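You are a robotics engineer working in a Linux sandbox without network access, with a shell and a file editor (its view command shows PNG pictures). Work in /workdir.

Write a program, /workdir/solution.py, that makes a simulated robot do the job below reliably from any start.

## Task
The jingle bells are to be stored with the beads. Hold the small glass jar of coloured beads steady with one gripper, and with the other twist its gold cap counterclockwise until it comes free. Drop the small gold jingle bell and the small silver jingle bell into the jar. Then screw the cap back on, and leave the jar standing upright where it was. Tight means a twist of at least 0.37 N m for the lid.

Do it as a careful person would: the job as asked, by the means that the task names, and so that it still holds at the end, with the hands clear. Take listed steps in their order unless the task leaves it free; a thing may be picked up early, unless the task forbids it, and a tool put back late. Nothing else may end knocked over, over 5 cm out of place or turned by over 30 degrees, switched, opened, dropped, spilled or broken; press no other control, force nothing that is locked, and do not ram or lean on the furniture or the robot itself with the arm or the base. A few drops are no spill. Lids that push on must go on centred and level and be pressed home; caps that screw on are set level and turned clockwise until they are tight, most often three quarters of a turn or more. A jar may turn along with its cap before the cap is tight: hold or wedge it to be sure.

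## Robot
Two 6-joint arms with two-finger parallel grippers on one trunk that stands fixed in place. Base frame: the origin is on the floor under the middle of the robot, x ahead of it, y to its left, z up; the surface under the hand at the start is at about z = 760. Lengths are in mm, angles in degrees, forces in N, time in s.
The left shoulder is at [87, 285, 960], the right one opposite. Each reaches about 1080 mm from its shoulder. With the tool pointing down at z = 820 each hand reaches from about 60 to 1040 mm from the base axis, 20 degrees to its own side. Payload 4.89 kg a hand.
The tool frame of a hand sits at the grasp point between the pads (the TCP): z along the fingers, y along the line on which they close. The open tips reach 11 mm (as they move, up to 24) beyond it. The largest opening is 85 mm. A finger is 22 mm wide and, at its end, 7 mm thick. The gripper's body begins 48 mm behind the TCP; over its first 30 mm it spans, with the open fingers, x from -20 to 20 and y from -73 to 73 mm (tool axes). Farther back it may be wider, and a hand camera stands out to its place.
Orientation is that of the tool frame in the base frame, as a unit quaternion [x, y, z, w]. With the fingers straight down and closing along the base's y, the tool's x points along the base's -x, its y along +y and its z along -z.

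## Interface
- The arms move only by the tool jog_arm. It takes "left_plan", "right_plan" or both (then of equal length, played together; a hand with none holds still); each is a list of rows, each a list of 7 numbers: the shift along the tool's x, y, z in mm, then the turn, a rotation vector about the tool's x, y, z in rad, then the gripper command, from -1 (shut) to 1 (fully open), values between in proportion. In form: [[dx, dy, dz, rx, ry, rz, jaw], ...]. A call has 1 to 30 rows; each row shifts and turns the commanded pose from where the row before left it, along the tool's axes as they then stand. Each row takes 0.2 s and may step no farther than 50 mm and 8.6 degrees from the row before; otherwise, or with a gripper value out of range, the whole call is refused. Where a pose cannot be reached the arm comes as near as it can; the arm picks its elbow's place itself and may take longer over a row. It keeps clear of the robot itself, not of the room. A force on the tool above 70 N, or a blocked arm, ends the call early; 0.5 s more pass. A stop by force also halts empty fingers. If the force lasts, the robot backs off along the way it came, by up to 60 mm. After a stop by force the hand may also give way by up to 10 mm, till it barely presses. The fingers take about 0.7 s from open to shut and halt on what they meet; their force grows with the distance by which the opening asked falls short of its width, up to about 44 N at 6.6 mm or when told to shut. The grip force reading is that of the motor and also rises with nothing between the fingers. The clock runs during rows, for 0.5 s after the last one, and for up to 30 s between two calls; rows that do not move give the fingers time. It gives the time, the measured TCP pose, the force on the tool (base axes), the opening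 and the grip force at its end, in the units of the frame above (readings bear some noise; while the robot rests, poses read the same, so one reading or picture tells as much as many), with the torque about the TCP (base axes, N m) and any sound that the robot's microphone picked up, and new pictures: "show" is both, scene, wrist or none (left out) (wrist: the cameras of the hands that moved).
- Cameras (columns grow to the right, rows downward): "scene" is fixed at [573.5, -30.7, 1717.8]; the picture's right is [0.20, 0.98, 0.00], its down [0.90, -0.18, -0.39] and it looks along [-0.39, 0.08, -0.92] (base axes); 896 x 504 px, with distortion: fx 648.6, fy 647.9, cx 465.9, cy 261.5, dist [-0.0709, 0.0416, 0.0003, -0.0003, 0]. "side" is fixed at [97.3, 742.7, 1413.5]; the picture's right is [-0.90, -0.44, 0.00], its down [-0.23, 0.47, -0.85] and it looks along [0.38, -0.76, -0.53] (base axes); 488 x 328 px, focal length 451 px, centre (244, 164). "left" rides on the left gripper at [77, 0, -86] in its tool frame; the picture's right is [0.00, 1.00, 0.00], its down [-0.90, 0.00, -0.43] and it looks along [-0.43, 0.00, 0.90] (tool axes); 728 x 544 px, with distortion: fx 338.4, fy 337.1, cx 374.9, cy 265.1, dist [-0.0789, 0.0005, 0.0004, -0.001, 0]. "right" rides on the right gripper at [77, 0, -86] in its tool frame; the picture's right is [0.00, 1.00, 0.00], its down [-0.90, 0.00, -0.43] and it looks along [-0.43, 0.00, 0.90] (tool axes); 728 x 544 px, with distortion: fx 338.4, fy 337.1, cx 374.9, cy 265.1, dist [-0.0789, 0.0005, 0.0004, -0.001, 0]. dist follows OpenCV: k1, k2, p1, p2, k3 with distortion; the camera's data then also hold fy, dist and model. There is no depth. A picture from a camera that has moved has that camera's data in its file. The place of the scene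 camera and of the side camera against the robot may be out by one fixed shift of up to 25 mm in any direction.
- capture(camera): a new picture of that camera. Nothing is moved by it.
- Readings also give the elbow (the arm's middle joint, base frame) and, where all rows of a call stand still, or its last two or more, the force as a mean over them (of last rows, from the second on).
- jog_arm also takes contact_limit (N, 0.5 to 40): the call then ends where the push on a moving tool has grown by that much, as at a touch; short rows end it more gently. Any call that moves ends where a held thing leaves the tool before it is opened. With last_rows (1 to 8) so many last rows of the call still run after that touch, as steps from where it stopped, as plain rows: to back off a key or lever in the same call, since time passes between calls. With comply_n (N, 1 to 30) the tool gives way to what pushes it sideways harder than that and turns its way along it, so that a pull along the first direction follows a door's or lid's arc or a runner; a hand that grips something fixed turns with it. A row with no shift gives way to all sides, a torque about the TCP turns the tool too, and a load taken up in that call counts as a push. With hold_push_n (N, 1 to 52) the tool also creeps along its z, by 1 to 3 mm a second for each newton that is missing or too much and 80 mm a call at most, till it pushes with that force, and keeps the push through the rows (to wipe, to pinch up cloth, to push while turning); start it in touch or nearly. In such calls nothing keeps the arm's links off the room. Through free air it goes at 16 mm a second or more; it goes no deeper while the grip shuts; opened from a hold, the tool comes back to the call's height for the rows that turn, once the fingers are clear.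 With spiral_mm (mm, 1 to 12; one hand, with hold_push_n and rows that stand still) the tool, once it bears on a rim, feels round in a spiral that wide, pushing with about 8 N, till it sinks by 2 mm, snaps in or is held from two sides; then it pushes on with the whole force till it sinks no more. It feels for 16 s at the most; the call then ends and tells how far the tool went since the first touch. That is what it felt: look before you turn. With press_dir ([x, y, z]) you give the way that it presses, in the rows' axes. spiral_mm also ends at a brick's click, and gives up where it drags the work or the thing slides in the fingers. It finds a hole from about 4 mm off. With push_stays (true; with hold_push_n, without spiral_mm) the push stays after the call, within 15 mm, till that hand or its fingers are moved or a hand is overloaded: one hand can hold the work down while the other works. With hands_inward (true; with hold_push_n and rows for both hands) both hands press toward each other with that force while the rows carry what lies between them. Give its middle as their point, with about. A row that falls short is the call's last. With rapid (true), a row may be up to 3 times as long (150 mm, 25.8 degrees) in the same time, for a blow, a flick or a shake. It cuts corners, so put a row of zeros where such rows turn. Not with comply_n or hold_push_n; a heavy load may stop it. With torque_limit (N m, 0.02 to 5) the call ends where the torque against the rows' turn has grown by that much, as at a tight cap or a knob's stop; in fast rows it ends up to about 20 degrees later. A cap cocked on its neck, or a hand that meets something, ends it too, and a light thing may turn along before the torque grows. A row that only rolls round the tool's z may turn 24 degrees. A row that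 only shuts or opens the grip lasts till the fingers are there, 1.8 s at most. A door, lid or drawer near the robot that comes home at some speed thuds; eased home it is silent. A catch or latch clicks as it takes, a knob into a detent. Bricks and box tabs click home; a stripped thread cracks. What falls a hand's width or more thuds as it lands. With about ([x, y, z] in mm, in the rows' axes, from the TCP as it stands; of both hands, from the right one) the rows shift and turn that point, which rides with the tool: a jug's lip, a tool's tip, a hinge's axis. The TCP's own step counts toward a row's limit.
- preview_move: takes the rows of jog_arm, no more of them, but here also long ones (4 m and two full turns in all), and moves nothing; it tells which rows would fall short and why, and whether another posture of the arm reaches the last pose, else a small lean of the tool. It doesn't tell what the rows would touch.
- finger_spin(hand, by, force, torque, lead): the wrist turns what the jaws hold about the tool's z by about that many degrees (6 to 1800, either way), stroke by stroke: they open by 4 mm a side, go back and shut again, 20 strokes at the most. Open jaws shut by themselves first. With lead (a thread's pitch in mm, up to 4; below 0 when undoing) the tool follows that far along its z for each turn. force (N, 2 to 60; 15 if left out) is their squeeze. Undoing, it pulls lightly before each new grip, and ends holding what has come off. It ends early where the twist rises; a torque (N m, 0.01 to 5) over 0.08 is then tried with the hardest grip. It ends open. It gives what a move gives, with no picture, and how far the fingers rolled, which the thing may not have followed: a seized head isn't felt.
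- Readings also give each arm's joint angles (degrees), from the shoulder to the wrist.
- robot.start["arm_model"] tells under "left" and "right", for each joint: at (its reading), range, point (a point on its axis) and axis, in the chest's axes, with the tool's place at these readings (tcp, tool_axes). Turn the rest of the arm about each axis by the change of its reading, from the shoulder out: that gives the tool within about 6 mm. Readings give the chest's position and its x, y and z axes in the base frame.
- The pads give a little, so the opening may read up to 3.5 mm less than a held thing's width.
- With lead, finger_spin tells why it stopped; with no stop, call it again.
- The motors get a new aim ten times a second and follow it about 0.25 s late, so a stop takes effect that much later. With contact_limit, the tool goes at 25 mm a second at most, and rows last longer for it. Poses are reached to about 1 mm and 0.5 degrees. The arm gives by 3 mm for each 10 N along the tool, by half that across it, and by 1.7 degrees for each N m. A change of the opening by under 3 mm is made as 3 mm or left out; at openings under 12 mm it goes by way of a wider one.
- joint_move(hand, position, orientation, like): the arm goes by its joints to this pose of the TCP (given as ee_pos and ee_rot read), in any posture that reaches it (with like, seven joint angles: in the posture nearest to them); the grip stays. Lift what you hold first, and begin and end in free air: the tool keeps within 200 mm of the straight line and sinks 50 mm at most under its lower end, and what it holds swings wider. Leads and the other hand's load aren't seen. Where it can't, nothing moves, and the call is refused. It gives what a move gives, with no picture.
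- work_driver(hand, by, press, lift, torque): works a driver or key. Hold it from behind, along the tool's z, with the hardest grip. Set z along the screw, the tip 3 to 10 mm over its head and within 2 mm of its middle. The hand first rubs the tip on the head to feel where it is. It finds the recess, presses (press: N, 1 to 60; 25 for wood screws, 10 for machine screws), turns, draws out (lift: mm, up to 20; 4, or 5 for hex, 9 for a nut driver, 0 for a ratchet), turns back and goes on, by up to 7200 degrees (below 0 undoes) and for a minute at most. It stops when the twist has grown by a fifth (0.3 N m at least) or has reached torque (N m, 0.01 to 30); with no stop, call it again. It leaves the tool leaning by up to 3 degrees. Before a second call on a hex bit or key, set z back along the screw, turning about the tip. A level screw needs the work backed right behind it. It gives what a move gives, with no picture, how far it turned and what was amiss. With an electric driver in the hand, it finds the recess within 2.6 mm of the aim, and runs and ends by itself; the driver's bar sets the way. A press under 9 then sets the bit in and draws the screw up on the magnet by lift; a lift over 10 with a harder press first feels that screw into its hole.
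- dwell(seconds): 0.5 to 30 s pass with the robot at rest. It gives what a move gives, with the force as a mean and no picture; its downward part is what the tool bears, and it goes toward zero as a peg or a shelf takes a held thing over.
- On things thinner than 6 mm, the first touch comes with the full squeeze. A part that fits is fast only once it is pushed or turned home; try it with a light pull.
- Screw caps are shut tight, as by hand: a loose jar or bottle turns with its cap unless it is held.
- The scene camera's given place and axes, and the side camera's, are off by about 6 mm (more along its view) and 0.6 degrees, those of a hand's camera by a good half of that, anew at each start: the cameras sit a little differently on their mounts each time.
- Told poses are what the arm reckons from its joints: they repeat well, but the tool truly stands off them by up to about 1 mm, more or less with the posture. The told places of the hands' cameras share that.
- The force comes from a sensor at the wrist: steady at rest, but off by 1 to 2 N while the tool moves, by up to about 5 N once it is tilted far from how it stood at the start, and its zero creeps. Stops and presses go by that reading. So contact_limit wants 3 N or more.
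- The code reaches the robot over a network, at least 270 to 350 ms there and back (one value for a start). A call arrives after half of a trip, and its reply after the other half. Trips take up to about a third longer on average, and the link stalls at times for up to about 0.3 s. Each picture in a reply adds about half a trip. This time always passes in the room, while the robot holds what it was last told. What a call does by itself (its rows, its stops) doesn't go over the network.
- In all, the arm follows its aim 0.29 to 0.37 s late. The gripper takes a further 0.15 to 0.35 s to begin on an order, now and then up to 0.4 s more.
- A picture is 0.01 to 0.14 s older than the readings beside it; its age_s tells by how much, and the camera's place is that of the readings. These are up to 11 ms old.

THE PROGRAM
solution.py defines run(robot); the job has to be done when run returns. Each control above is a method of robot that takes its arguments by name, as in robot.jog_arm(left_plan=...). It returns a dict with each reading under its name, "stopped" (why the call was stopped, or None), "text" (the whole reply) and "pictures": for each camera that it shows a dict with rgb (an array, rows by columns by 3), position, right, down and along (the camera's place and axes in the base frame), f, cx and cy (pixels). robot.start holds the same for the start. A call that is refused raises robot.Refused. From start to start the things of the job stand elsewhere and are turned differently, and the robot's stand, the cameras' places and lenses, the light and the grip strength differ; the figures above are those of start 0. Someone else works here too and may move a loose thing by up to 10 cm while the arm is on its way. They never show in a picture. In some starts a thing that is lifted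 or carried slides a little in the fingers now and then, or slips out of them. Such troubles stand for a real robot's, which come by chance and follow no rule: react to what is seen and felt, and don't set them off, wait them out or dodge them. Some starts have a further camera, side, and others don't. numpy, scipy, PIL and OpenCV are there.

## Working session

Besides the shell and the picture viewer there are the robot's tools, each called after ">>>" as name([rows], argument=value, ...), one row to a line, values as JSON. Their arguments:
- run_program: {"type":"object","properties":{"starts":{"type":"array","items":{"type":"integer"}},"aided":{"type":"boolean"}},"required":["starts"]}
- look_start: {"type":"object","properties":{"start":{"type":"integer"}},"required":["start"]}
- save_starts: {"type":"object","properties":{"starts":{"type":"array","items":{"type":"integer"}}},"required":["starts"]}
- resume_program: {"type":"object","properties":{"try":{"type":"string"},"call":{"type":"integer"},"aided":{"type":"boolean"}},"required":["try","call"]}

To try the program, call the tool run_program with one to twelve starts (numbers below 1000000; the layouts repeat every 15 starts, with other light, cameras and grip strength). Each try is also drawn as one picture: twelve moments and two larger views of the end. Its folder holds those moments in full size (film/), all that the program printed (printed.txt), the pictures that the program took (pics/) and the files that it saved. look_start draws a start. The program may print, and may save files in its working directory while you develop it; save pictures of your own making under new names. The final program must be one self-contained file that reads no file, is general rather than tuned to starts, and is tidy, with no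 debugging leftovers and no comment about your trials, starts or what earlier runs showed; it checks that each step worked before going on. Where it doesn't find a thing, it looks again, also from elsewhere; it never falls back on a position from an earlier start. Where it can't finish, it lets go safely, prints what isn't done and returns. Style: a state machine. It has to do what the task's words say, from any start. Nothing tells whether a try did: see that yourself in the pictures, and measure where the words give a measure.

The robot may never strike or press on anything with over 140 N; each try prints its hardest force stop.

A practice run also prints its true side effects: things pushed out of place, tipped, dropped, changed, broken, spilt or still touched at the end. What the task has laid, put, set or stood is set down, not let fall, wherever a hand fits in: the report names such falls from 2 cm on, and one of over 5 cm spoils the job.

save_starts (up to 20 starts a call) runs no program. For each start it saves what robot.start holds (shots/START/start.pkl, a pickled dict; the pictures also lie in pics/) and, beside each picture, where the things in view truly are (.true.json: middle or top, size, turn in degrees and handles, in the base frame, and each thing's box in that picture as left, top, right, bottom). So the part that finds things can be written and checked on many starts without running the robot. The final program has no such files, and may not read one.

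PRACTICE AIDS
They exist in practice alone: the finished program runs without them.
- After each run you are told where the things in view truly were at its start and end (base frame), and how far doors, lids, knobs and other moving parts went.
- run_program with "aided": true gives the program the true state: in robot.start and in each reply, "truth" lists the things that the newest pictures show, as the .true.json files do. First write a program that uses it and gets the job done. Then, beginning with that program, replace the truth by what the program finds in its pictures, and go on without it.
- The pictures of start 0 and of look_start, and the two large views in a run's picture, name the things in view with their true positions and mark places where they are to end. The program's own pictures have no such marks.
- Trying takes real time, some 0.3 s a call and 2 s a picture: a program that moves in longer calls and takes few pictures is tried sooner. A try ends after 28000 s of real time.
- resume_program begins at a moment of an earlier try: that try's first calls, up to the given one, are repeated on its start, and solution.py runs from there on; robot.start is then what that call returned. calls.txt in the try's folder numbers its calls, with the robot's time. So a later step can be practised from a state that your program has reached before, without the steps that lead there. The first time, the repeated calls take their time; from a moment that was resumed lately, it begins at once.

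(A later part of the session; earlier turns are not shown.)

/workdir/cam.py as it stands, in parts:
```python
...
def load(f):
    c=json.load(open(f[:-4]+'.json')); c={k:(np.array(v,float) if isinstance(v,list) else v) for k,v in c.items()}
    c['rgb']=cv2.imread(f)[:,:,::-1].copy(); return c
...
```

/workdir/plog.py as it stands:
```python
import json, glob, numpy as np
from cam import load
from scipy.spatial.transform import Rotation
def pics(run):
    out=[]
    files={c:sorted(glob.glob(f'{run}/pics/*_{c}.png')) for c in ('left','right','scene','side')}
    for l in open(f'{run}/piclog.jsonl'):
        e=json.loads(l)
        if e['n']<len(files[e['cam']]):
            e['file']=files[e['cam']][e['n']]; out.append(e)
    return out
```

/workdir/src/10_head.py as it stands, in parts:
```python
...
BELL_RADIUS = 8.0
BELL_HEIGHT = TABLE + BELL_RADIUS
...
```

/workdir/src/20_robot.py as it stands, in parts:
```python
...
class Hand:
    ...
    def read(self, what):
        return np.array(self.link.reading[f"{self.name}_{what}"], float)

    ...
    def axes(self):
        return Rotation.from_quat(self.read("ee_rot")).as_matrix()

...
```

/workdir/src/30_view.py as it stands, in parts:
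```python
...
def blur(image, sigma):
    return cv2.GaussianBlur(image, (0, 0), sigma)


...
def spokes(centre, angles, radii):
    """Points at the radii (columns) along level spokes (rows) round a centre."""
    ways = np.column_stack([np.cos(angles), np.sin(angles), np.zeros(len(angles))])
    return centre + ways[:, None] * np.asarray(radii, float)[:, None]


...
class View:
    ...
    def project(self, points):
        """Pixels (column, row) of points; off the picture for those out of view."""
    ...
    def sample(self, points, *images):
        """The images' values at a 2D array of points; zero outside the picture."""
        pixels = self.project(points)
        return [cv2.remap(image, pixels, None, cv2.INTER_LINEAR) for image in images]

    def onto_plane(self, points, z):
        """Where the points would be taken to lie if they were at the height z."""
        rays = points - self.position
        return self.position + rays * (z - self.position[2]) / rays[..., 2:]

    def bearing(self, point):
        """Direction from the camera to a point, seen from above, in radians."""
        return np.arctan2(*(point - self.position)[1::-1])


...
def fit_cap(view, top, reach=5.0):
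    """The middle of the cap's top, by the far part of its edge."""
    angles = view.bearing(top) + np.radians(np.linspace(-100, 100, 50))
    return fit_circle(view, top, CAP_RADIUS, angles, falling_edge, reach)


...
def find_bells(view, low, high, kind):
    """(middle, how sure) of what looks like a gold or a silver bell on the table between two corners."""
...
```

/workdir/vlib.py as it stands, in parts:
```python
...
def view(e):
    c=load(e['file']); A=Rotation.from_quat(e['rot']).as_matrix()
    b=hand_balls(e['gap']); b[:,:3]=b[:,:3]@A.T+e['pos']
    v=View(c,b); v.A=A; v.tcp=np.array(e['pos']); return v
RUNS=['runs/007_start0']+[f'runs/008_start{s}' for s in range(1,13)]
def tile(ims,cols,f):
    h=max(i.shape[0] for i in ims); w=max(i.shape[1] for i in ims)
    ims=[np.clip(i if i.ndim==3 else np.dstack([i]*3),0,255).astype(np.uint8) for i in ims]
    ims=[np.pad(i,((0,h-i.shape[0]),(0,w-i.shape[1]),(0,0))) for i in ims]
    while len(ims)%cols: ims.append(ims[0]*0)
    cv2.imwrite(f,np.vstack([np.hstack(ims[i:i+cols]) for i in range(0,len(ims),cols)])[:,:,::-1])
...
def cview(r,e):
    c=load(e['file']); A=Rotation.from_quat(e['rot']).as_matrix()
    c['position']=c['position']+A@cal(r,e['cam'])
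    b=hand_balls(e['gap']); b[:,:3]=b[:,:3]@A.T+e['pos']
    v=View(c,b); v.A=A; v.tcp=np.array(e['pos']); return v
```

```bash
cd /workdir; cp solution.py tmp/dev_v1.py; for s in 30 31 34 35 36 37 40 41; do echo "--- $s"; grep -E "^(  -> (plan_hold|measure|cap_in)|set_cap|check_cap|tighten)" runs/011_start$s/log.txt | sed 's/  -> //; s/np.float64//' | cut -c1-120 | tr '\n' ';'; echo; awk '/== set_cap/,/== check_cap/' runs/011_start$s/log.txt | grep -c "stopped in row"; done; awk '/== set_cap/,/== park_cap/' runs/011_start35/log.txt | head -12 | cut -c1-200
```

```text
--- 30
plan_hold ['left', (247.5)];measure [353.04, 60.93, 850.0];measure [352.84, 60.86, 830.93];measure [299.98, -29.71, 773.8];cap_in_fingers [-2.83, -0.15];cap_in_fingers [-2.25, -0.19];set_cap [1.94, 0.54] 1.0 0.58;measure [352.98, 61.0, 853.46];check_cap [0.14, 0.13, 3.46];plan_hold ['left', (247.5)];measure [351.97, 61.28, 853.74];measure [351.92, 61.43, 850.11];tighten 253.88 0.65 True 0.11;
1
--- 31
plan_hold ['left', (232.5)];measure [397.01, 153.83, 850.0];measure [396.72, 153.71, 831.38];measure [291.78, 153.48, 773.8];cap_in_fingers [-1.96, 0.01];cap_in_fingers [-1.34, -0.25];set_cap [0.86, 0.7] 0.78 0.62;measure [397.96, 154.6, 853.29];check_cap [1.24, 0.89, 3.29];plan_hold ['left', (232.5)];measure [396.78, 155.14, 853.17];measure [396.92, 154.88, 850.19];tighten 253.83 0.64 True 0.19;
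1
--- 34
plan_hold ['left', (232.5)];measure [396.51, 224.82, 850.0];measure [396.34, 224.78, 831.15];measure [378.28, 122.1, 773.8];cap_in_fingers [-1.82, 0.43];cap_in_fingers [-1.72, 0.16];set_cap [1.01, 0.58] 0.9 0.27;measure [397.47, 223.81, 853.72];check_cap [1.13, -0.97, 3.72];plan_hold ['left', (232.5)];measure [395.95, 224.8, 853.85];measure [395.12, 223.56, 850.5];tighten 255.01 0.62 True 0.5;
1
--- 35
plan_hold ['left', (195.0)];measure [257.49, 135.59, 850.0];measure [257.64, 135.87, 831.42];measure [294.59, -71.06, 773.8];cap_in_fingers [-0.06, 0.69];cap_in_fingers [-8.04, 0.38];set_cap [-0.22, -0.44] 0.92 7.98;measure [257.77, 135.67, 832.33];measure [359.8, 223.45, 773.8];cap_in_fingers [-0.8, 0.16];cap_in_fingers [-1.4, 0.62];set_cap [-0.18, -0.29] 0.93 0.61;measure [258.35, 135.24, 853.1];check_cap [0.58, -0.43, 3.1];plan_hold ['left', (195.0)];measure [258.65, 133.92, 853.79];measure [258.56, 133.79, 850.54];tighten 254.94 0.64 True 0.54;
2
--- 36
plan_hold ['left', (232.5)];measure [282.14, 97.01, 850.0];measure [282.12, 97.05, 831.48];measure [363.15, 29.41, 773.8];cap_in_fingers [0.71, 0.59];cap_in_fingers [0.96, -0.13];set_cap [-0.08, -0.49] 0.87 0.72;measure [282.19, 96.65, 852.52];check_cap [0.07, -0.4, 2.52];plan_hold ['left', (232.5)];measure [282.08, 96.44, 853.59];measure [282.17, 97.33, 849.96];tighten 252.99 0.64 True -0.04;
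1
--- 37
plan_hold ['left', (232.5)];measure [412.42, 139.86, 850.0];measure [411.91, 139.91, 831.8];measure [307.33, 140.2, 773.8];cap_in_fingers [-2.41, -0.46];cap_in_fingers [-2.28, -0.42];set_cap [1.86, 0.25] 0.88 0.13;measure [412.46, 139.82, 853.16];check_cap [0.55, -0.09, 3.16];plan_hold ['left', (232.5)];measure [412.59, 139.22, 853.36];measure [412.86, 139.28, 849.88];tighten 253.71 0.6 True -0.12;
1
--- 40
plan_hold ['left', (232.5)];measure [469.55, 156.62, 850.0];measure [469.42, 156.45, 831.09];measure [335.6, 155.67, 773.8];cap_in_fingers [1.13, -0.16];cap_in_fingers [1.21, -0.29];set_cap [-0.64, 0.26] 1.0 0.13;measure [469.45, 156.71, 853.36];check_cap [0.03, 0.26, 3.36];plan_hold ['left', (232.5)];measure [469.64, 156.39, 854.08];measure [470.52, 156.45, 850.55];tighten 253.37 0.67 True 0.55;
1
--- 41
plan_hold ['left', (232.5)];measure [417.43, 203.82, 850.0];measure [417.19, 203.78, 831.88];measure [400.51, 100.7, 773.8];cap_in_fingers [1.14, -0.16];cap_in_fingers [1.06, -0.38];set_cap [0.18, -0.03] 0.93 0.22;measure [417.07, 201.89, 853.3];check_cap [-0.12, -1.89, 3.3];plan_hold ['left', (232.5)];measure [414.98, 203.52, 853.74];measure [414.25, 202.97, 850.4];tighten 253.36 0.63 True 0.4;
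1
== set_cap
 #102 222s r n30 [284.0, 124.7, 883.2] yaw 135.2 F [0.0, 0.1, 0.6] T [-0.01, -0.02, 0.0] gap 49.9 
 #103 224s r n2 [256.6, 136.3, 883.1] yaw 135.3 F [0.0, 0.5, 0.3] T [-0.04, 0.0, 0.0] gap 49.9 
  -> cap_in_fingers [-8.04, 0.38]
set_cap [-0.22, -0.44] 0.92 7.98
== park_cap
== set_cap
 #129 272s r n20 [258.5, 134.9, 884.1] yaw 135.0 F [0.4, 0.3, 0.9] T [-0.02, 0.05, 0.02] gap 49.9 
  -> cap_in_fingers [-1.4, 0.62]
set_cap [-0.18, -0.29] 0.93 0.61
 #131 275s r n4 [258.7, 135.5, 875.0] yaw 135.0 F [-0.5, 0.6, 0.7] T [-0.09, -0.08, 0.02] gap 49.9 
 #132 276s r n3 [257.9, 135.5, 873.9] yaw 135.0 F [-0.2, 0.5, 0.3] T [-0.08, -0.03, 0.03] gap 49.9 
```

```bash
cd /workdir; cat > t_fing.py <<'E'
from vlib import *
import sys
r=sys.argv[1]
ims=[]
for e in pics(r):
    if e['cam'] in('right','left') and 45<e['gap']<55 and e['tag'] in ('fetch_cap','set_cap','park_cap'):
        v=cview(r,e); im=(v.rgb*200).clip(0,255).astype(np.uint8).copy()
        for d in (10,23.8):
            for p in v.project(spokes(v.tcp+d*v.A[:,2],np.radians(np.arange(0,360,12)),[25])[:,0]):
                cv2.circle(im,tuple(int(x) for x in p),1,(0,0,255),-1)
        ims.append(cv2.resize(im[200:450,225:525],None,fx=1.5,fy=1.5))
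tile(ims,2,'tmp/a.png')
E
python3 t_fing.py runs/011_start35;  grep -n -E "^(==|  -> sight|  -> take)" runs/011_start35/log.txt | tr '\n' ';' | cut -c1-1500
```

```text
1:== survey;10:  -> take_stock [] [257.85, 136.53] None {'gold': array([311.75 ,   7.875]), 'silver': array([ 352.42857143, -148.42857143])};11:== hold_jar;15:  -> sight [257.37, 135.86];17:  -> sight [257.01, 135.97];19:  -> sight [256.95, 136.79];21:  -> sight [257.09, 137.43];23:== unscrew;51:== park_cap;57:  -> sight [294.36, -71.41];61:== pick_bell;64:  -> sight [310.75, 7.88];69:== drop_bell;71:  -> sight [257.61, 135.62];75:== check_bell;76:== pick_bell;79:  -> sight [352.43, -144.43];82:  -> sight [352.43, -145.43];87:== drop_bell;89:  -> sight [257.58, 135.85];93:== check_bell;94:== fetch_cap;97:  -> sight [257.59, 135.66];103:  -> sight [294.52, -71.25];112:== set_cap;117:== park_cap;123:  -> sight [359.46, 223.61];124:== fetch_cap;127:  -> sight [257.71, 135.73];133:  -> sight [359.75, 223.44];144:== set_cap;153:== check_cap;158:== hold_jar;162:  -> sight [258.35, 134.08];164:  -> sight [258.22, 134.7];166:  -> sight [257.81, 135.16];168:  -> sight [257.84, 135.8];170:== tighten;206:== finish;210:  -> sight [257.9, 132.94];
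```

View /workdir/tmp/a.png

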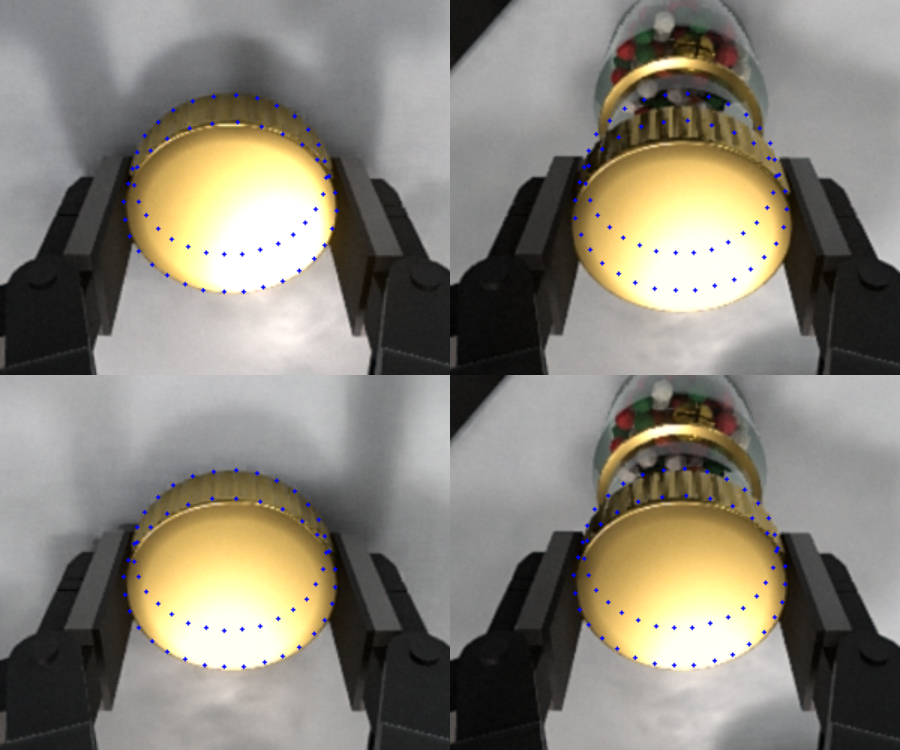

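```bash
cd /workdir; cat > chk.py <<'E'
"""compact digest of dev logs: things that jumped, pecks, stops"""
import sys,re,glob,numpy as np
for run in sys.argv[1:]:
    L=open(run+'/log.txt').read().split('\n'); st=''; out=[]; known={}
    for l in L:
        if l.startswith('== '): st=l[3:]
        n=[float(x) for x in re.findall(r'-?\d+\.?\d*',l.split(' ',4)[-1] if l.startswith('  ->') else '')]
        if l.startswith('  -> take_stock'):
            n=[float(x) for x in re.findall(r'-?\d+\.\d*',l)]; pts=[np.array(n[i:i+2]) for i in range(0,len(n),2)]
            out.append('stock'+str([p.round().astype(int).tolist() for p in pts]).replace(' ',''))
        if l.startswith('  -> parking_pose') and n: pts.append(np.array(n[:2]))
        if l.startswith('  -> sight'):
            if not n: out.append(st+':NONE'); continue
            d=min(np.linalg.norm(p-n[:2]) for p in pts)
            if d>5.5: out.append('%s:jump%.0f'%(st,d)); pts.append(np.array(n[:2]))
        if l.startswith(' #') and 'stopped' in l and st not in('set_cap','park_cap','tighten'): out.append(st+':STOP '+l[l.index('stopped'):][:70])
        if 'out of reach' in l: out.append(st+':SHORT')
        if re.search('sound|thud|click|heard',l): out.append(st+':'+l[l.index('gap')+8:][:60])
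    print(run.split('/')[-1],' '.join(out))
E
python3 chk.py runs/010_* runs/011_*
```

```text
010_start18 stock[[315,202],[390,90],[296,-192]]
010_start23 stock[[292,-22],[309,34],[417,-72]]
010_start24 stock[[314,204],[248,-38],[504,58]]
010_start27 stock[[228,-147],[250,30],[212,-5]]
010_start28 stock[[353,102],[257,-112],[437,-175]] pick_bell:jump10
010_start29 stock[[315,125],[511,49],[459,-53]]
011_start30 stock[[355,61],[338,203],[408,-123]]
011_start31 stock[[398,155],[369,-10],[340,54]]
011_start34 stock[[399,226],[299,-220],[345,-140]]
011_start35 stock[[258,137],[312,8],[352,-148]]
011_start36 stock[[282,96],[321,-89],[440,-31]]
011_start37 stock[[411,140],[442,-75],[246,-251]]
011_start40 stock[[468,157],[327,-118],[325,-5]]
011_start41 stock[[418,202],[291,135],[318,49]]
```

```bash
cd /workdir; awk '/== pick_bell/,/== drop_bell/' runs/010_start28/log.txt | cut -c1-170
```

```text
== pick_bell
  -> bell_grasp [257.12, -111.65, 786.5, 180.0, 90.0]
 #66 144s r n15 [257.4, -111.8, 828.2] yaw 179.9 F [0.5, -0.1, 0.3] T [0.03, 0.09, 0.01] gap 35.9 
  -> sight [254.12, -113.65]
 #68 146s r n2 [253.9, -113.4, 813.2] yaw 179.9 F [0.0, -0.1, 0.2] T [0.02, 0.01, 0.01] gap 35.9 
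 #69 148s r n6 [253.8, -113.4, 786.1] yaw 179.9 F [0.2, 0.0, 0.2] T [0.02, 0.02, 0.01] gap 35.9 
 #70 150s r n1 [253.9, -113.4, 786.3] yaw 179.9 F [0.2, -0.3, 0.2] T [0.06, 0.03, 0.01] gap 15.1 
 #71 152s r n3 [254.1, -113.4, 812.7] yaw 179.9 F [0.4, -0.4, -0.1] T [0.08, 0.06, -0.01] gap 15.1 
   MOVED jingle bell 0 [255.0, -113.0, 770.0] -> [255.0, -113.0, 796.0] tilt 0
== drop_bell
== pick_bell
  -> bell_grasp [432.13, -174.82, 787.97, 180.0, 105.0]
 #78 168s r n14 [420.6, -175.5, 827.3] yaw 180.0 F [-0.2, -0.3, 1.5] T [0.05, 0.05, 0.0] gap 36.5 
  -> sight [426.92, -175.82]
  -> bell_grasp [422.13, -175.82, 787.97, 180.0, 105.0]
 #80 169s r n2 [410.9, -176.3, 827.2] yaw 180.0 F [0.2, -0.2, 1.0] T [0.05, 0.08, 0.0] gap 36.5 
  -> sight [423.92, -173.82]
 #82 171s r n2 [411.8, -173.8, 812.8] yaw 180.0 F [-0.4, -0.2, 1.3] T [0.03, 0.01, 0.01] gap 36.5 
 #83 173s r n6 [418.7, -173.6, 786.7] yaw 180.0 F [-0.1, -0.2, 1.3] T [0.03, 0.04, 0.02] gap 36.5 
 #84 175s r n1 [418.6, -173.6, 786.9] yaw 180.0 F [-0.3, -0.3, 1.3] T [0.05, 0.02, 0.02] gap 14.0 
   MOVED jingle bell 1 [435.0, -176.0, 770.0] -> [436.0, -174.0, 770.0] tilt 1
 #85 177s r n3 [411.3, -173.8, 812.6] yaw 180.0 F [-0.1, -0.3, 0.8] T [0.05, 0.02, -0.01] gap 14.0 
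   MOVED jingle bell 1 [436.0, -174.0, 770.0] -> [429.0, -174.0, 796.0] tilt 1
== drop_bell
```

```bash
cd /workdir; cat > t_b.py <<'E'
from vlib import *
import sys
r=sys.argv[1]; ims=[]
for e in pics(r):
    if e['tag'] in ('pick_bell',):
        v=cview(r,e); im=(v.rgb*200).clip(0,255).astype(np.uint8).copy()
        bs=[np.array(t['centre']) for t in e['things'].get('jingle bell',[])]
        b=min(bs,key=lambda b:np.linalg.norm(b-v.tcp))
        p=v.project(np.r_[b[:2],768][None])[0]; cv2.circle(im,tuple(int(x) for x in p),1,(255,0,0),-1)
        for kind in('gold','silver'):
            for pl,s in find_bells(v,b[:2]-15,b[:2]+15,kind):
                if s>0.2:
                    print(e['n'],kind,(pl-b).round(1),round(s,2)); q=v.project(pl[None])[0]; cv2.circle(im,tuple(int(x) for x in q),2,(0,0,255),-1)
        x,y=int(p[0]),int(p[1]); ims.append(cv2.resize(im[y-70:y+70,x-70:x+70],None,fx=2.2,fy=2.2))
tile(ims,4,'tmp/a.png')
E
python3 t_b.py runs/010_start28
```

```text
8 gold [-1. -1. -2.] 1.0
11 silver [ 3. -1. -2.] 0.62
11 silver [-8.  0. -2.] 0.62
12 silver [ 4.  0. -2.] 0.68
12 silver [-11.   2.  -2.] 0.59
```

View /workdir/tmp/a.png

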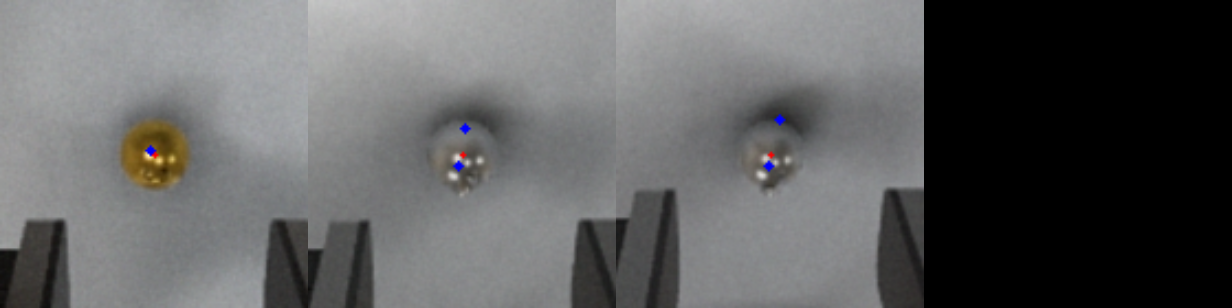

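```bash
cd /workdir; cat > t_b2.py <<'E'
from vlib import *
import sys,pickle,os
# collect close-ups with truth
cases=[]
for r in RUNS+['runs/009_start2']+sorted(glob.glob('runs/010_*')):
    for e in pics(r):
        if e['cam'] not in('left','right'): continue
        bs=[np.array(t['centre']) for t in e['things'].get('jingle bell',[]) if t['centre'][2]<773]
        if not bs: continue
        v=None
        for b in bs:
            if np.linalg.norm(b-e['pos'])<110 or (e['tag']=='survey' and e['n']>0):
                v=v or cview(r,e); c=np.r_[b[:2],768]; p=v.project(c[None])[0]
                if 40<p[0]<690 and 40<p[1]<500 and v.free[int(p[1]),int(p[0])]>0:
                    if e['tag']!='survey' or np.random.rand()<.4: cases.append((r,e,c))
pickle.dump(cases,open('tmp/bellcases.pkl','wb')); print(len(cases), sum(e['tag']!='survey' for _,e,_ in cases))
E
python3 t_b2.py
cat > t_b3.py <<'E'
from vlib import *
import sys,pickle
cases=pickle.load(open('tmp/bellcases.pkl','rb'))
def facing_patch(view, centre, reach, pitch):
    ahead = (centre - view.position) / np.linalg.norm(centre - view.position)
    across = np.cross(ahead, view.axes[1])
    across /= np.linalg.norm(across)
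    down, right = np.mgrid[-reach:reach + 1, -reach:reach + 1] * pitch
    return centre + right[..., None] * across + down[..., None] * np.cross(ahead, across), down, right
def outline_score(view, guess, eps, R, sig, wb):
    patch, down, right = facing_patch(view, guess, 44, 0.5)
    tones = np.log(blur(view.sample(patch, view.rgb)[0], sig) + 0.15)
    dy, dx = np.gradient(tones, axis=(0, 1))
    slope = ((dx + 1j * dy) ** 2).mean(axis=2)
    slope /= np.abs(slope) + eps ** 2
    ring = np.exp(-((np.hypot(down, right) - R) / 0.7) ** 2 + 2j * np.arctan2(down, right))[22:-22,22:-22]
    ring /= np.abs(ring).sum()
    score = sum(cv2.filter2D(part(slope).astype(np.float32), -1, part(ring).astype(np.float32)) for part in (np.real, np.imag))
    score *= np.hypot(down, right) < 11
    i = np.unravel_index(score.argmax(), score.shape)
    return view.onto_plane(patch[i], BELL_HEIGHT), score[i]
rng=np.random.default_rng(0)
data=[(cview(r,e),c,e['tag']=='survey',r,e['n'],rng.uniform(-6,6,2)) for r,e,c in cases]
for eps in (.005,.01,.02):
  for R in (7.5,8):
    for sig in (1.0,1.6):
        E={0:[],1:[]}; S={0:[],1:[]}
        for v,c,far,r,n,o in data:
            p,s=outline_score(v,c+np.r_[o,0],eps,R,sig,0); E[far].append(np.linalg.norm(p-c)); S[far].append(s)
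        print(eps,R,sig,*['| err %s score %s'%(np.percentile(E[k],[50,90,100]).round(1),np.percentile(S[k],[0,10,50]).round(2)) for k in (0,1)])
E
python3 t_b3.py
```

```text
168 92
0.005 7.5 1.0 | err [ 1.2  4.9 16.2] score [0.25 0.52 0.73] | err [ 2.   4.2 11.9] score [0.55 0.69 0.87]
0.005 7.5 1.6 | err [ 1.3  5.  16.2] score [0.23 0.51 0.76] | err [ 2.   4.3 12.6] score [0.56 0.7  0.88]
0.005 8 1.0 | err [ 1.2  5.3 16.2] score [0.23 0.53 0.7 ] | err [ 2.1  4.1 12.4] score [0.55 0.66 0.86]
0.005 8 1.6 | err [ 1.4  5.8 16.2] score [0.24 0.53 0.7 ] | err [ 2.1  4.2 12.4] score [0.57 0.67 0.88]
0.01 7.5 1.0 | err [ 1.2  5.4 16.2] score [0.19 0.48 0.7 ] | err [ 2.   4.2 11.7] score [0.47 0.64 0.84]
0.01 7.5 1.6 | err [ 1.2  5.3 16.2] score [0.16 0.48 0.71] | err [2.  4.1 8.9] score [0.47 0.65 0.84]
0.01 8 1.0 | err [ 1.2  4.6 16.2] score [0.18 0.49 0.65] | err [2.1 4.1 6.2] score [0.5  0.6  0.82]
0.01 8 1.6 | err [ 1.3  5.8 16.2] score [0.16 0.46 0.66] | err [2.1 4.1 6.1] score [0.5  0.6  0.83]
0.02 7.5 1.0 | err [ 1.1  3.6 16.2] score [0.11 0.41 0.64] | err [2.1 4.1 6.1] score [0.4  0.53 0.74]
0.02 7.5 1.6 | err [ 1.2  5.3 16.2] score [0.11 0.37 0.63] | err [1.9 4.1 6.1] score [0.36 0.51 0.75]
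0.02 8 1.0 | err [ 1.2  4.2 16.2] score [0.11 0.39 0.6 ] | err [2.1 4.1 6.1] score [0.41 0.48 0.73]
0.02 8 1.6 | err [ 1.2  3.9 16.2] score [0.1  0.35 0.57] | err [1.9 4.1 6.1] score [0.38 0.47 0.71]
```

```bash
cd /workdir; sed -i '/^for eps in/,$d' t_b3.py; cat >> t_b3.py <<'E'
ims=[]
for v,c,far,r,n,o in data:
    p,s=outline_score(v,c+np.r_[o,0],.02,7.5,1.0,0)
    if not far and np.linalg.norm(p-c)>2.6:
        print(r,n,(p-c).round(1),round(s,2),'dist',np.linalg.norm(v.position-c).round(),'elev',np.degrees(np.arcsin((v.position-c)[2]/np.linalg.norm(v.position-c))).round())
        im=(v.rgb*200).clip(0,255).astype(np.uint8).copy(); q=v.project(np.array([c,p]))
        cv2.circle(im,tuple(int(x) for x in q[0]),1,(255,0,0),-1); cv2.circle(im,tuple(int(x) for x in q[1]),1,(0,0,255),-1)
        x,y=q[0].astype(int); ims.append(cv2.resize(im[y-40:y+40,x-40:x+40],None,fx=2,fy=2))
tile(ims,7,'tmp/a.png')
E
python3 t_b3.py
```

```text
runs/008_start1 17 [-2.5 -1.3  0. ] 0.88 dist 166.0 elev 61.0
runs/008_start1 18 [-2.9 -1.1  0. ] 0.78 dist 131.0 elev 52.0
runs/008_start2 11 [ 2.2 12.7  0. ] 0.32 dist 187.0 elev 46.0
runs/008_start2 12 [-0.6  7.1  0. ] 0.39 dist 187.0 elev 46.0
runs/008_start2 18 [ 1.2 -5.3  0. ] 0.42 dist 135.0 elev 55.0
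runs/008_start7 17 [-3.1  0.7  0. ] 0.84 dist 162.0 elev 62.0
runs/008_start7 18 [-3.   0.9  0. ] 0.7 dist 127.0 elev 54.0
runs/008_start8 7 [5.3 4.5 0. ] 0.11 dist 225.0 elev 54.0
runs/008_start10 17 [-7.5  1.3  0. ] 0.41 dist 163.0 elev 62.0
runs/008_start10 18 [-2.8 -0.4  0. ] 0.61 dist 127.0 elev 54.0
runs/008_start11 13 [-12.4  10.4   0. ] 0.69 dist 191.0 elev 45.0
runs/008_start12 12 [-3.5  1.1  0. ] 0.81 dist 133.0 elev 39.0
runs/009_start2 12 [-0.6  4.9  0. ] 0.31 dist 169.0 elev 63.0
runs/010_start18 11 [-3.8  1.7  0. ] 0.43 dist 164.0 elev 63.0
runs/010_start27 11 [-3.5  1.2  0. ] 0.42 dist 164.0 elev 63.0
```

View /workdir/tmp/a.png

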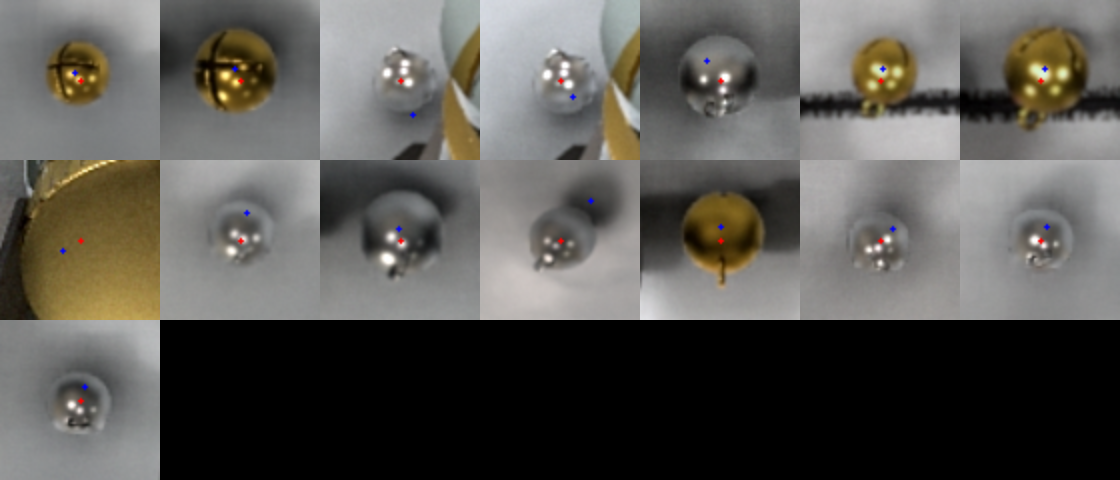

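```bash
cd /workdir; sed -i '/^ims=\[\]/,$d' t_b3.py; cat >> t_b3.py <<'E'
def glint(view, guess, power, reach=11, k=7):
    centre=guess
    for reach in (reach, 8):
        patch, down, right = facing_patch(view, centre, 18, 1.0)
        grey = np.log(blur(view.sample(patch, view.grey)[0], 0.6) + 0.15)
        g = (grey - cv2.morphologyEx(grey, cv2.MORPH_OPEN, np.ones((k, k)))) * (np.hypot(down, right) < reach)
        w = np.maximum(g - power*g.max(),0)+1e-9
        spot = (patch * w[..., None]).sum((0, 1)) / w.sum()
        back = (view.position - spot) / np.linalg.norm(view.position - spot)
        normal = back + [0, 0, 1]; normal /= np.linalg.norm(normal)
        centre = view.onto_plane(spot, BELL_HEIGHT + BELL_RADIUS * normal[2]) - BELL_RADIUS * normal
    return centre
def old(v,c):
    f=[(s,p) for k in('gold','silver') for p,s in find_bells(v,c[:2]-12,c[:2]+12,k) if np.linalg.norm(p-c)<12]
    return max(f,key=lambda x:x[0])[1] if f else c+20
def rep(name,fn):
    E={0:[],1:[]}
    for v,c,far,r,n,o in data:
        if (r,n)==('runs/008_start8',7): continue
        d=fn(v,c,o)-c; a=v.bearing(c); E[far].append([d[0]*np.cos(a)+d[1]*np.sin(a),-d[0]*np.sin(a)+d[1]*np.cos(a)])
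    print(name,*['| mean %s err %s'%(np.mean(E[k],0).round(1),np.percentile(np.linalg.norm(E[k],axis=1),[50,90,97,100]).round(1)) for k in (0,1)])
rep('old',lambda v,c,o:old(v,c))
for k in (5,7):
  for pw in (.3,.5,.7): rep(f'glint {k} {pw}',lambda v,c,o:glint(v,c+np.r_[o,0],pw,k=k))
E
python3 t_b3.py
```

```text
old | mean [-0.2  0.2] err [ 1.4  3.2  7.1 28.3] | mean [ 0.4 -0.3] err [2.  4.3 5.9 8.6]
glint 5 0.3 | mean [-2.2 -0.4] err [ 2.4  3.9  5.1 13.2] | mean [-1.3 -0.4] err [2.7 4.5 6.1 7.9]
glint 5 0.5 | mean [-2.  -0.6] err [ 2.2  3.9  4.8 13.9] | mean [-1.2 -0.5] err [2.5 4.9 5.8 6.6]
glint 5 0.7 | mean [-2.  -0.7] err [ 2.5  3.9  5.4 13.7] | mean [-1.1 -0.5] err [2.8 4.8 6.2 6.9]
glint 7 0.3 | mean [-2.9 -0.3] err [ 2.8  5.7  7.6 12.2] | mean [-1.5 -0.3] err [ 2.9  5.   6.3 10.7]
glint 7 0.5 | mean [-2.4 -0.5] err [ 2.4  4.5  6.1 13.1] | mean [-1.4 -0.4] err [ 2.9  5.2  6.3 10.9]
glint 7 0.7 | mean [-2.3 -0.5] err [ 2.5  4.4  5.3 13.6] | mean [-1.4 -0.5] err [ 2.9  5.4  6.5 11.7]
```

```bash
cd /workdir; sed -i '/^rep(.old/,$d' t_b3.py; cat >> t_b3.py <<'E'
def glint2(view, centre, pw, dz):
    for reach in (11, 7):
        patch, down, right = facing_patch(view, centre, 18, 1.0)
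        grey = np.log(blur(view.sample(patch, view.grey)[0], 0.6) + 0.15)
        g = (grey - cv2.morphologyEx(grey, cv2.MORPH_OPEN, np.ones((5, 5)))) * np.exp(-(np.hypot(down, right) / reach) ** 4)
        w = np.maximum(g - pw*g.max(),0)+1e-9
        centre = np.r_[view.onto_plane(np.average(patch, axis=(0,1), weights=np.dstack([w]*3)), BELL_HEIGHT + dz)[:2], BELL_HEIGHT]
    return centre
olds={id(v)*1000+int(c[0]):old(v,c) for v,c,*_ in data}
for pw in (.3,.5):
  for dz in (0,2,4):
    rep(f'glint2 {pw} {dz}',lambda v,c,o:glint2(v,olds[id(v)*1000+int(c[0])],pw,dz))
for v,c,far,r,n,o in data:
    d=glint2(v,olds[id(v)*1000+int(c[0])],.4,2)-c
    if not far and np.linalg.norm(d)>4: print(r,n,d.round(1),(olds[id(v)*1000+int(c[0])]-c).round(1))
E
python3 t_b3.py
```

```text
glint2 0.3 0 | mean [1.3 0.1] err [ 1.6  3.4  4.  68.5] | mean [ 0.9 -0.4] err [2.1 4.9 5.9 9. ]
glint2 0.3 2 | mean [-0.2  0.1] err [ 1.4  2.5  3.4 64.8] | mean [-0.2 -0.4] err [2.2 4.3 5.6 7.2]
glint2 0.3 4 | mean [-1.9  0.1] err [ 2.4  4.   5.4 61. ] | mean [-1.4 -0.4] err [2.6 4.6 5.8 9.8]
glint2 0.5 0 | mean [ 1.3 -0. ] err [ 1.6  3.8  4.9 67.7] | mean [ 1.  -0.5] err [2.4 5.1 6.4 9.3]
glint2 0.5 2 | mean [-0.3  0. ] err [ 1.6  2.7  3.6 64.4] | mean [-0.1 -0.5] err [2.4 4.6 5.3 7.9]
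glint2 0.5 4 | mean [-1.9  0. ] err [ 2.5  4.   5.1 61.1] | mean [-1.3 -0.5] err [2.7 4.8 6.2 6.7]
runs/008_start8 7 [27.7 39.8  0. ] [20. 20. 20.]
runs/008_start11 12 [63.2 12.8  0. ] [20. 20. 20.]
runs/008_start12 12 [-8.3  7.   0. ] [2. 0. 0.]
```

```bash
cd /workdir
cat > t_share.py <<'E'
from vlib import *
import sys
for r in sys.argv[1:]:
    out=[]
    for e in pics(r):
        if e['tag'] in('unscrew','check_cap','tighten','fetch_cap') and e['gap']>60 and e['cam'] in('left','right'):
            v=cview(r,e); z=e['pos'][2]-60
            ring=abs(z-832)<3
            p,s=(fit_ring if ring else fit_cap)(v,np.r_[e['pos'][:2],z]); out.append(('r' if ring else '')+'%.0f'%(100*s))
    print(r[5:],' '.join(out))
E
python3 t_share.py runs/009* runs/010* runs/011*
```

```text
009_start2 100 100 r90 r90 r90 100 100 100 r90 r90 r90 100 100 100 100 100 100 100 100 92
010_start18 100 100 r100 r98 r90 100 100 100 100 88 100 100 100 100
010_start23 98 100 r95 r100 100 100 100 100 100 100 100 92 70
010_start24 100 100 r98 r97 r92 82 86 100 100 92 100 100 100 78
010_start27 100 100 r100 r100 r100 100 100 100 100 100 100 100 100 100
010_start28 98 100 r87 r88 r100 92 94 100 100 100 100 100 100 100
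010_start29 100 100 r93 r92 r100 100 100 100 100 100 100 100 78 70
011_start30 100 100 r93 r93 r100 100 100 100 100 100 100 100 100 100 100
011_start31 84 100 r93 r93 r78 100 100 100 82 100 100 82 100 68
011_start34 78 100 r100 r100 r83 82 80 100 94 78 100 74 96 66
011_start35 100 100 r100 r100 r98 100 100 100 r97 r100 r98 100 100 98 100 100 100 100 82 94
011_start36 100 100 r93 r93 r97 100 100 100 100 100 100 100 98 72
011_start37 86 100 r88 r87 r98 100 100 100 96 100 100 84 100 84
011_start40 70 100 r88 r88 r95 100 100 100 100 100 100 78 98 64
011_start41 100 100 r95 r95 r88 86 88 100 98 88 100 100 90 68
```

```bash
cd /workdir; cat > t_share2.py <<'E'
from vlib import *
import sys
ims=[]
for r in ['runs/011_start40','runs/011_start34','runs/010_start23','runs/011_start31']:
    es=[e for e in pics(r) if e['tag'] in('unscrew','tighten') and e['gap']>60]
    for e in (es[0],es[-1]):
        v=cview(r,e); z=e['pos'][2]-60
        p,s=fit_cap(v,np.r_[e['pos'][:2],z])
        im=(v.rgb*200).clip(0,255).astype(np.uint8).copy(); q=v.project(p[None])[0].astype(int)
        im=cv2.resize(im[q[1]-75:q[1]+75,q[0]-75:q[0]+75],None,fx=2,fy=2)
        for a in v.project(spokes(p,v.bearing(p)+np.radians(np.linspace(-100,100,15)),[25])[:,0]): cv2.circle(im,tuple(int(2*x) for x in a-q+75.25),1,(0,0,255),-1)
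        cv2.putText(im,'%.2f'%s,(5,20),0,.6,(255,0,0),2); ims.append(im)
tile(ims,4,'tmp/a.png')
E
python3 t_share2.py
```

```text
(no output)
```

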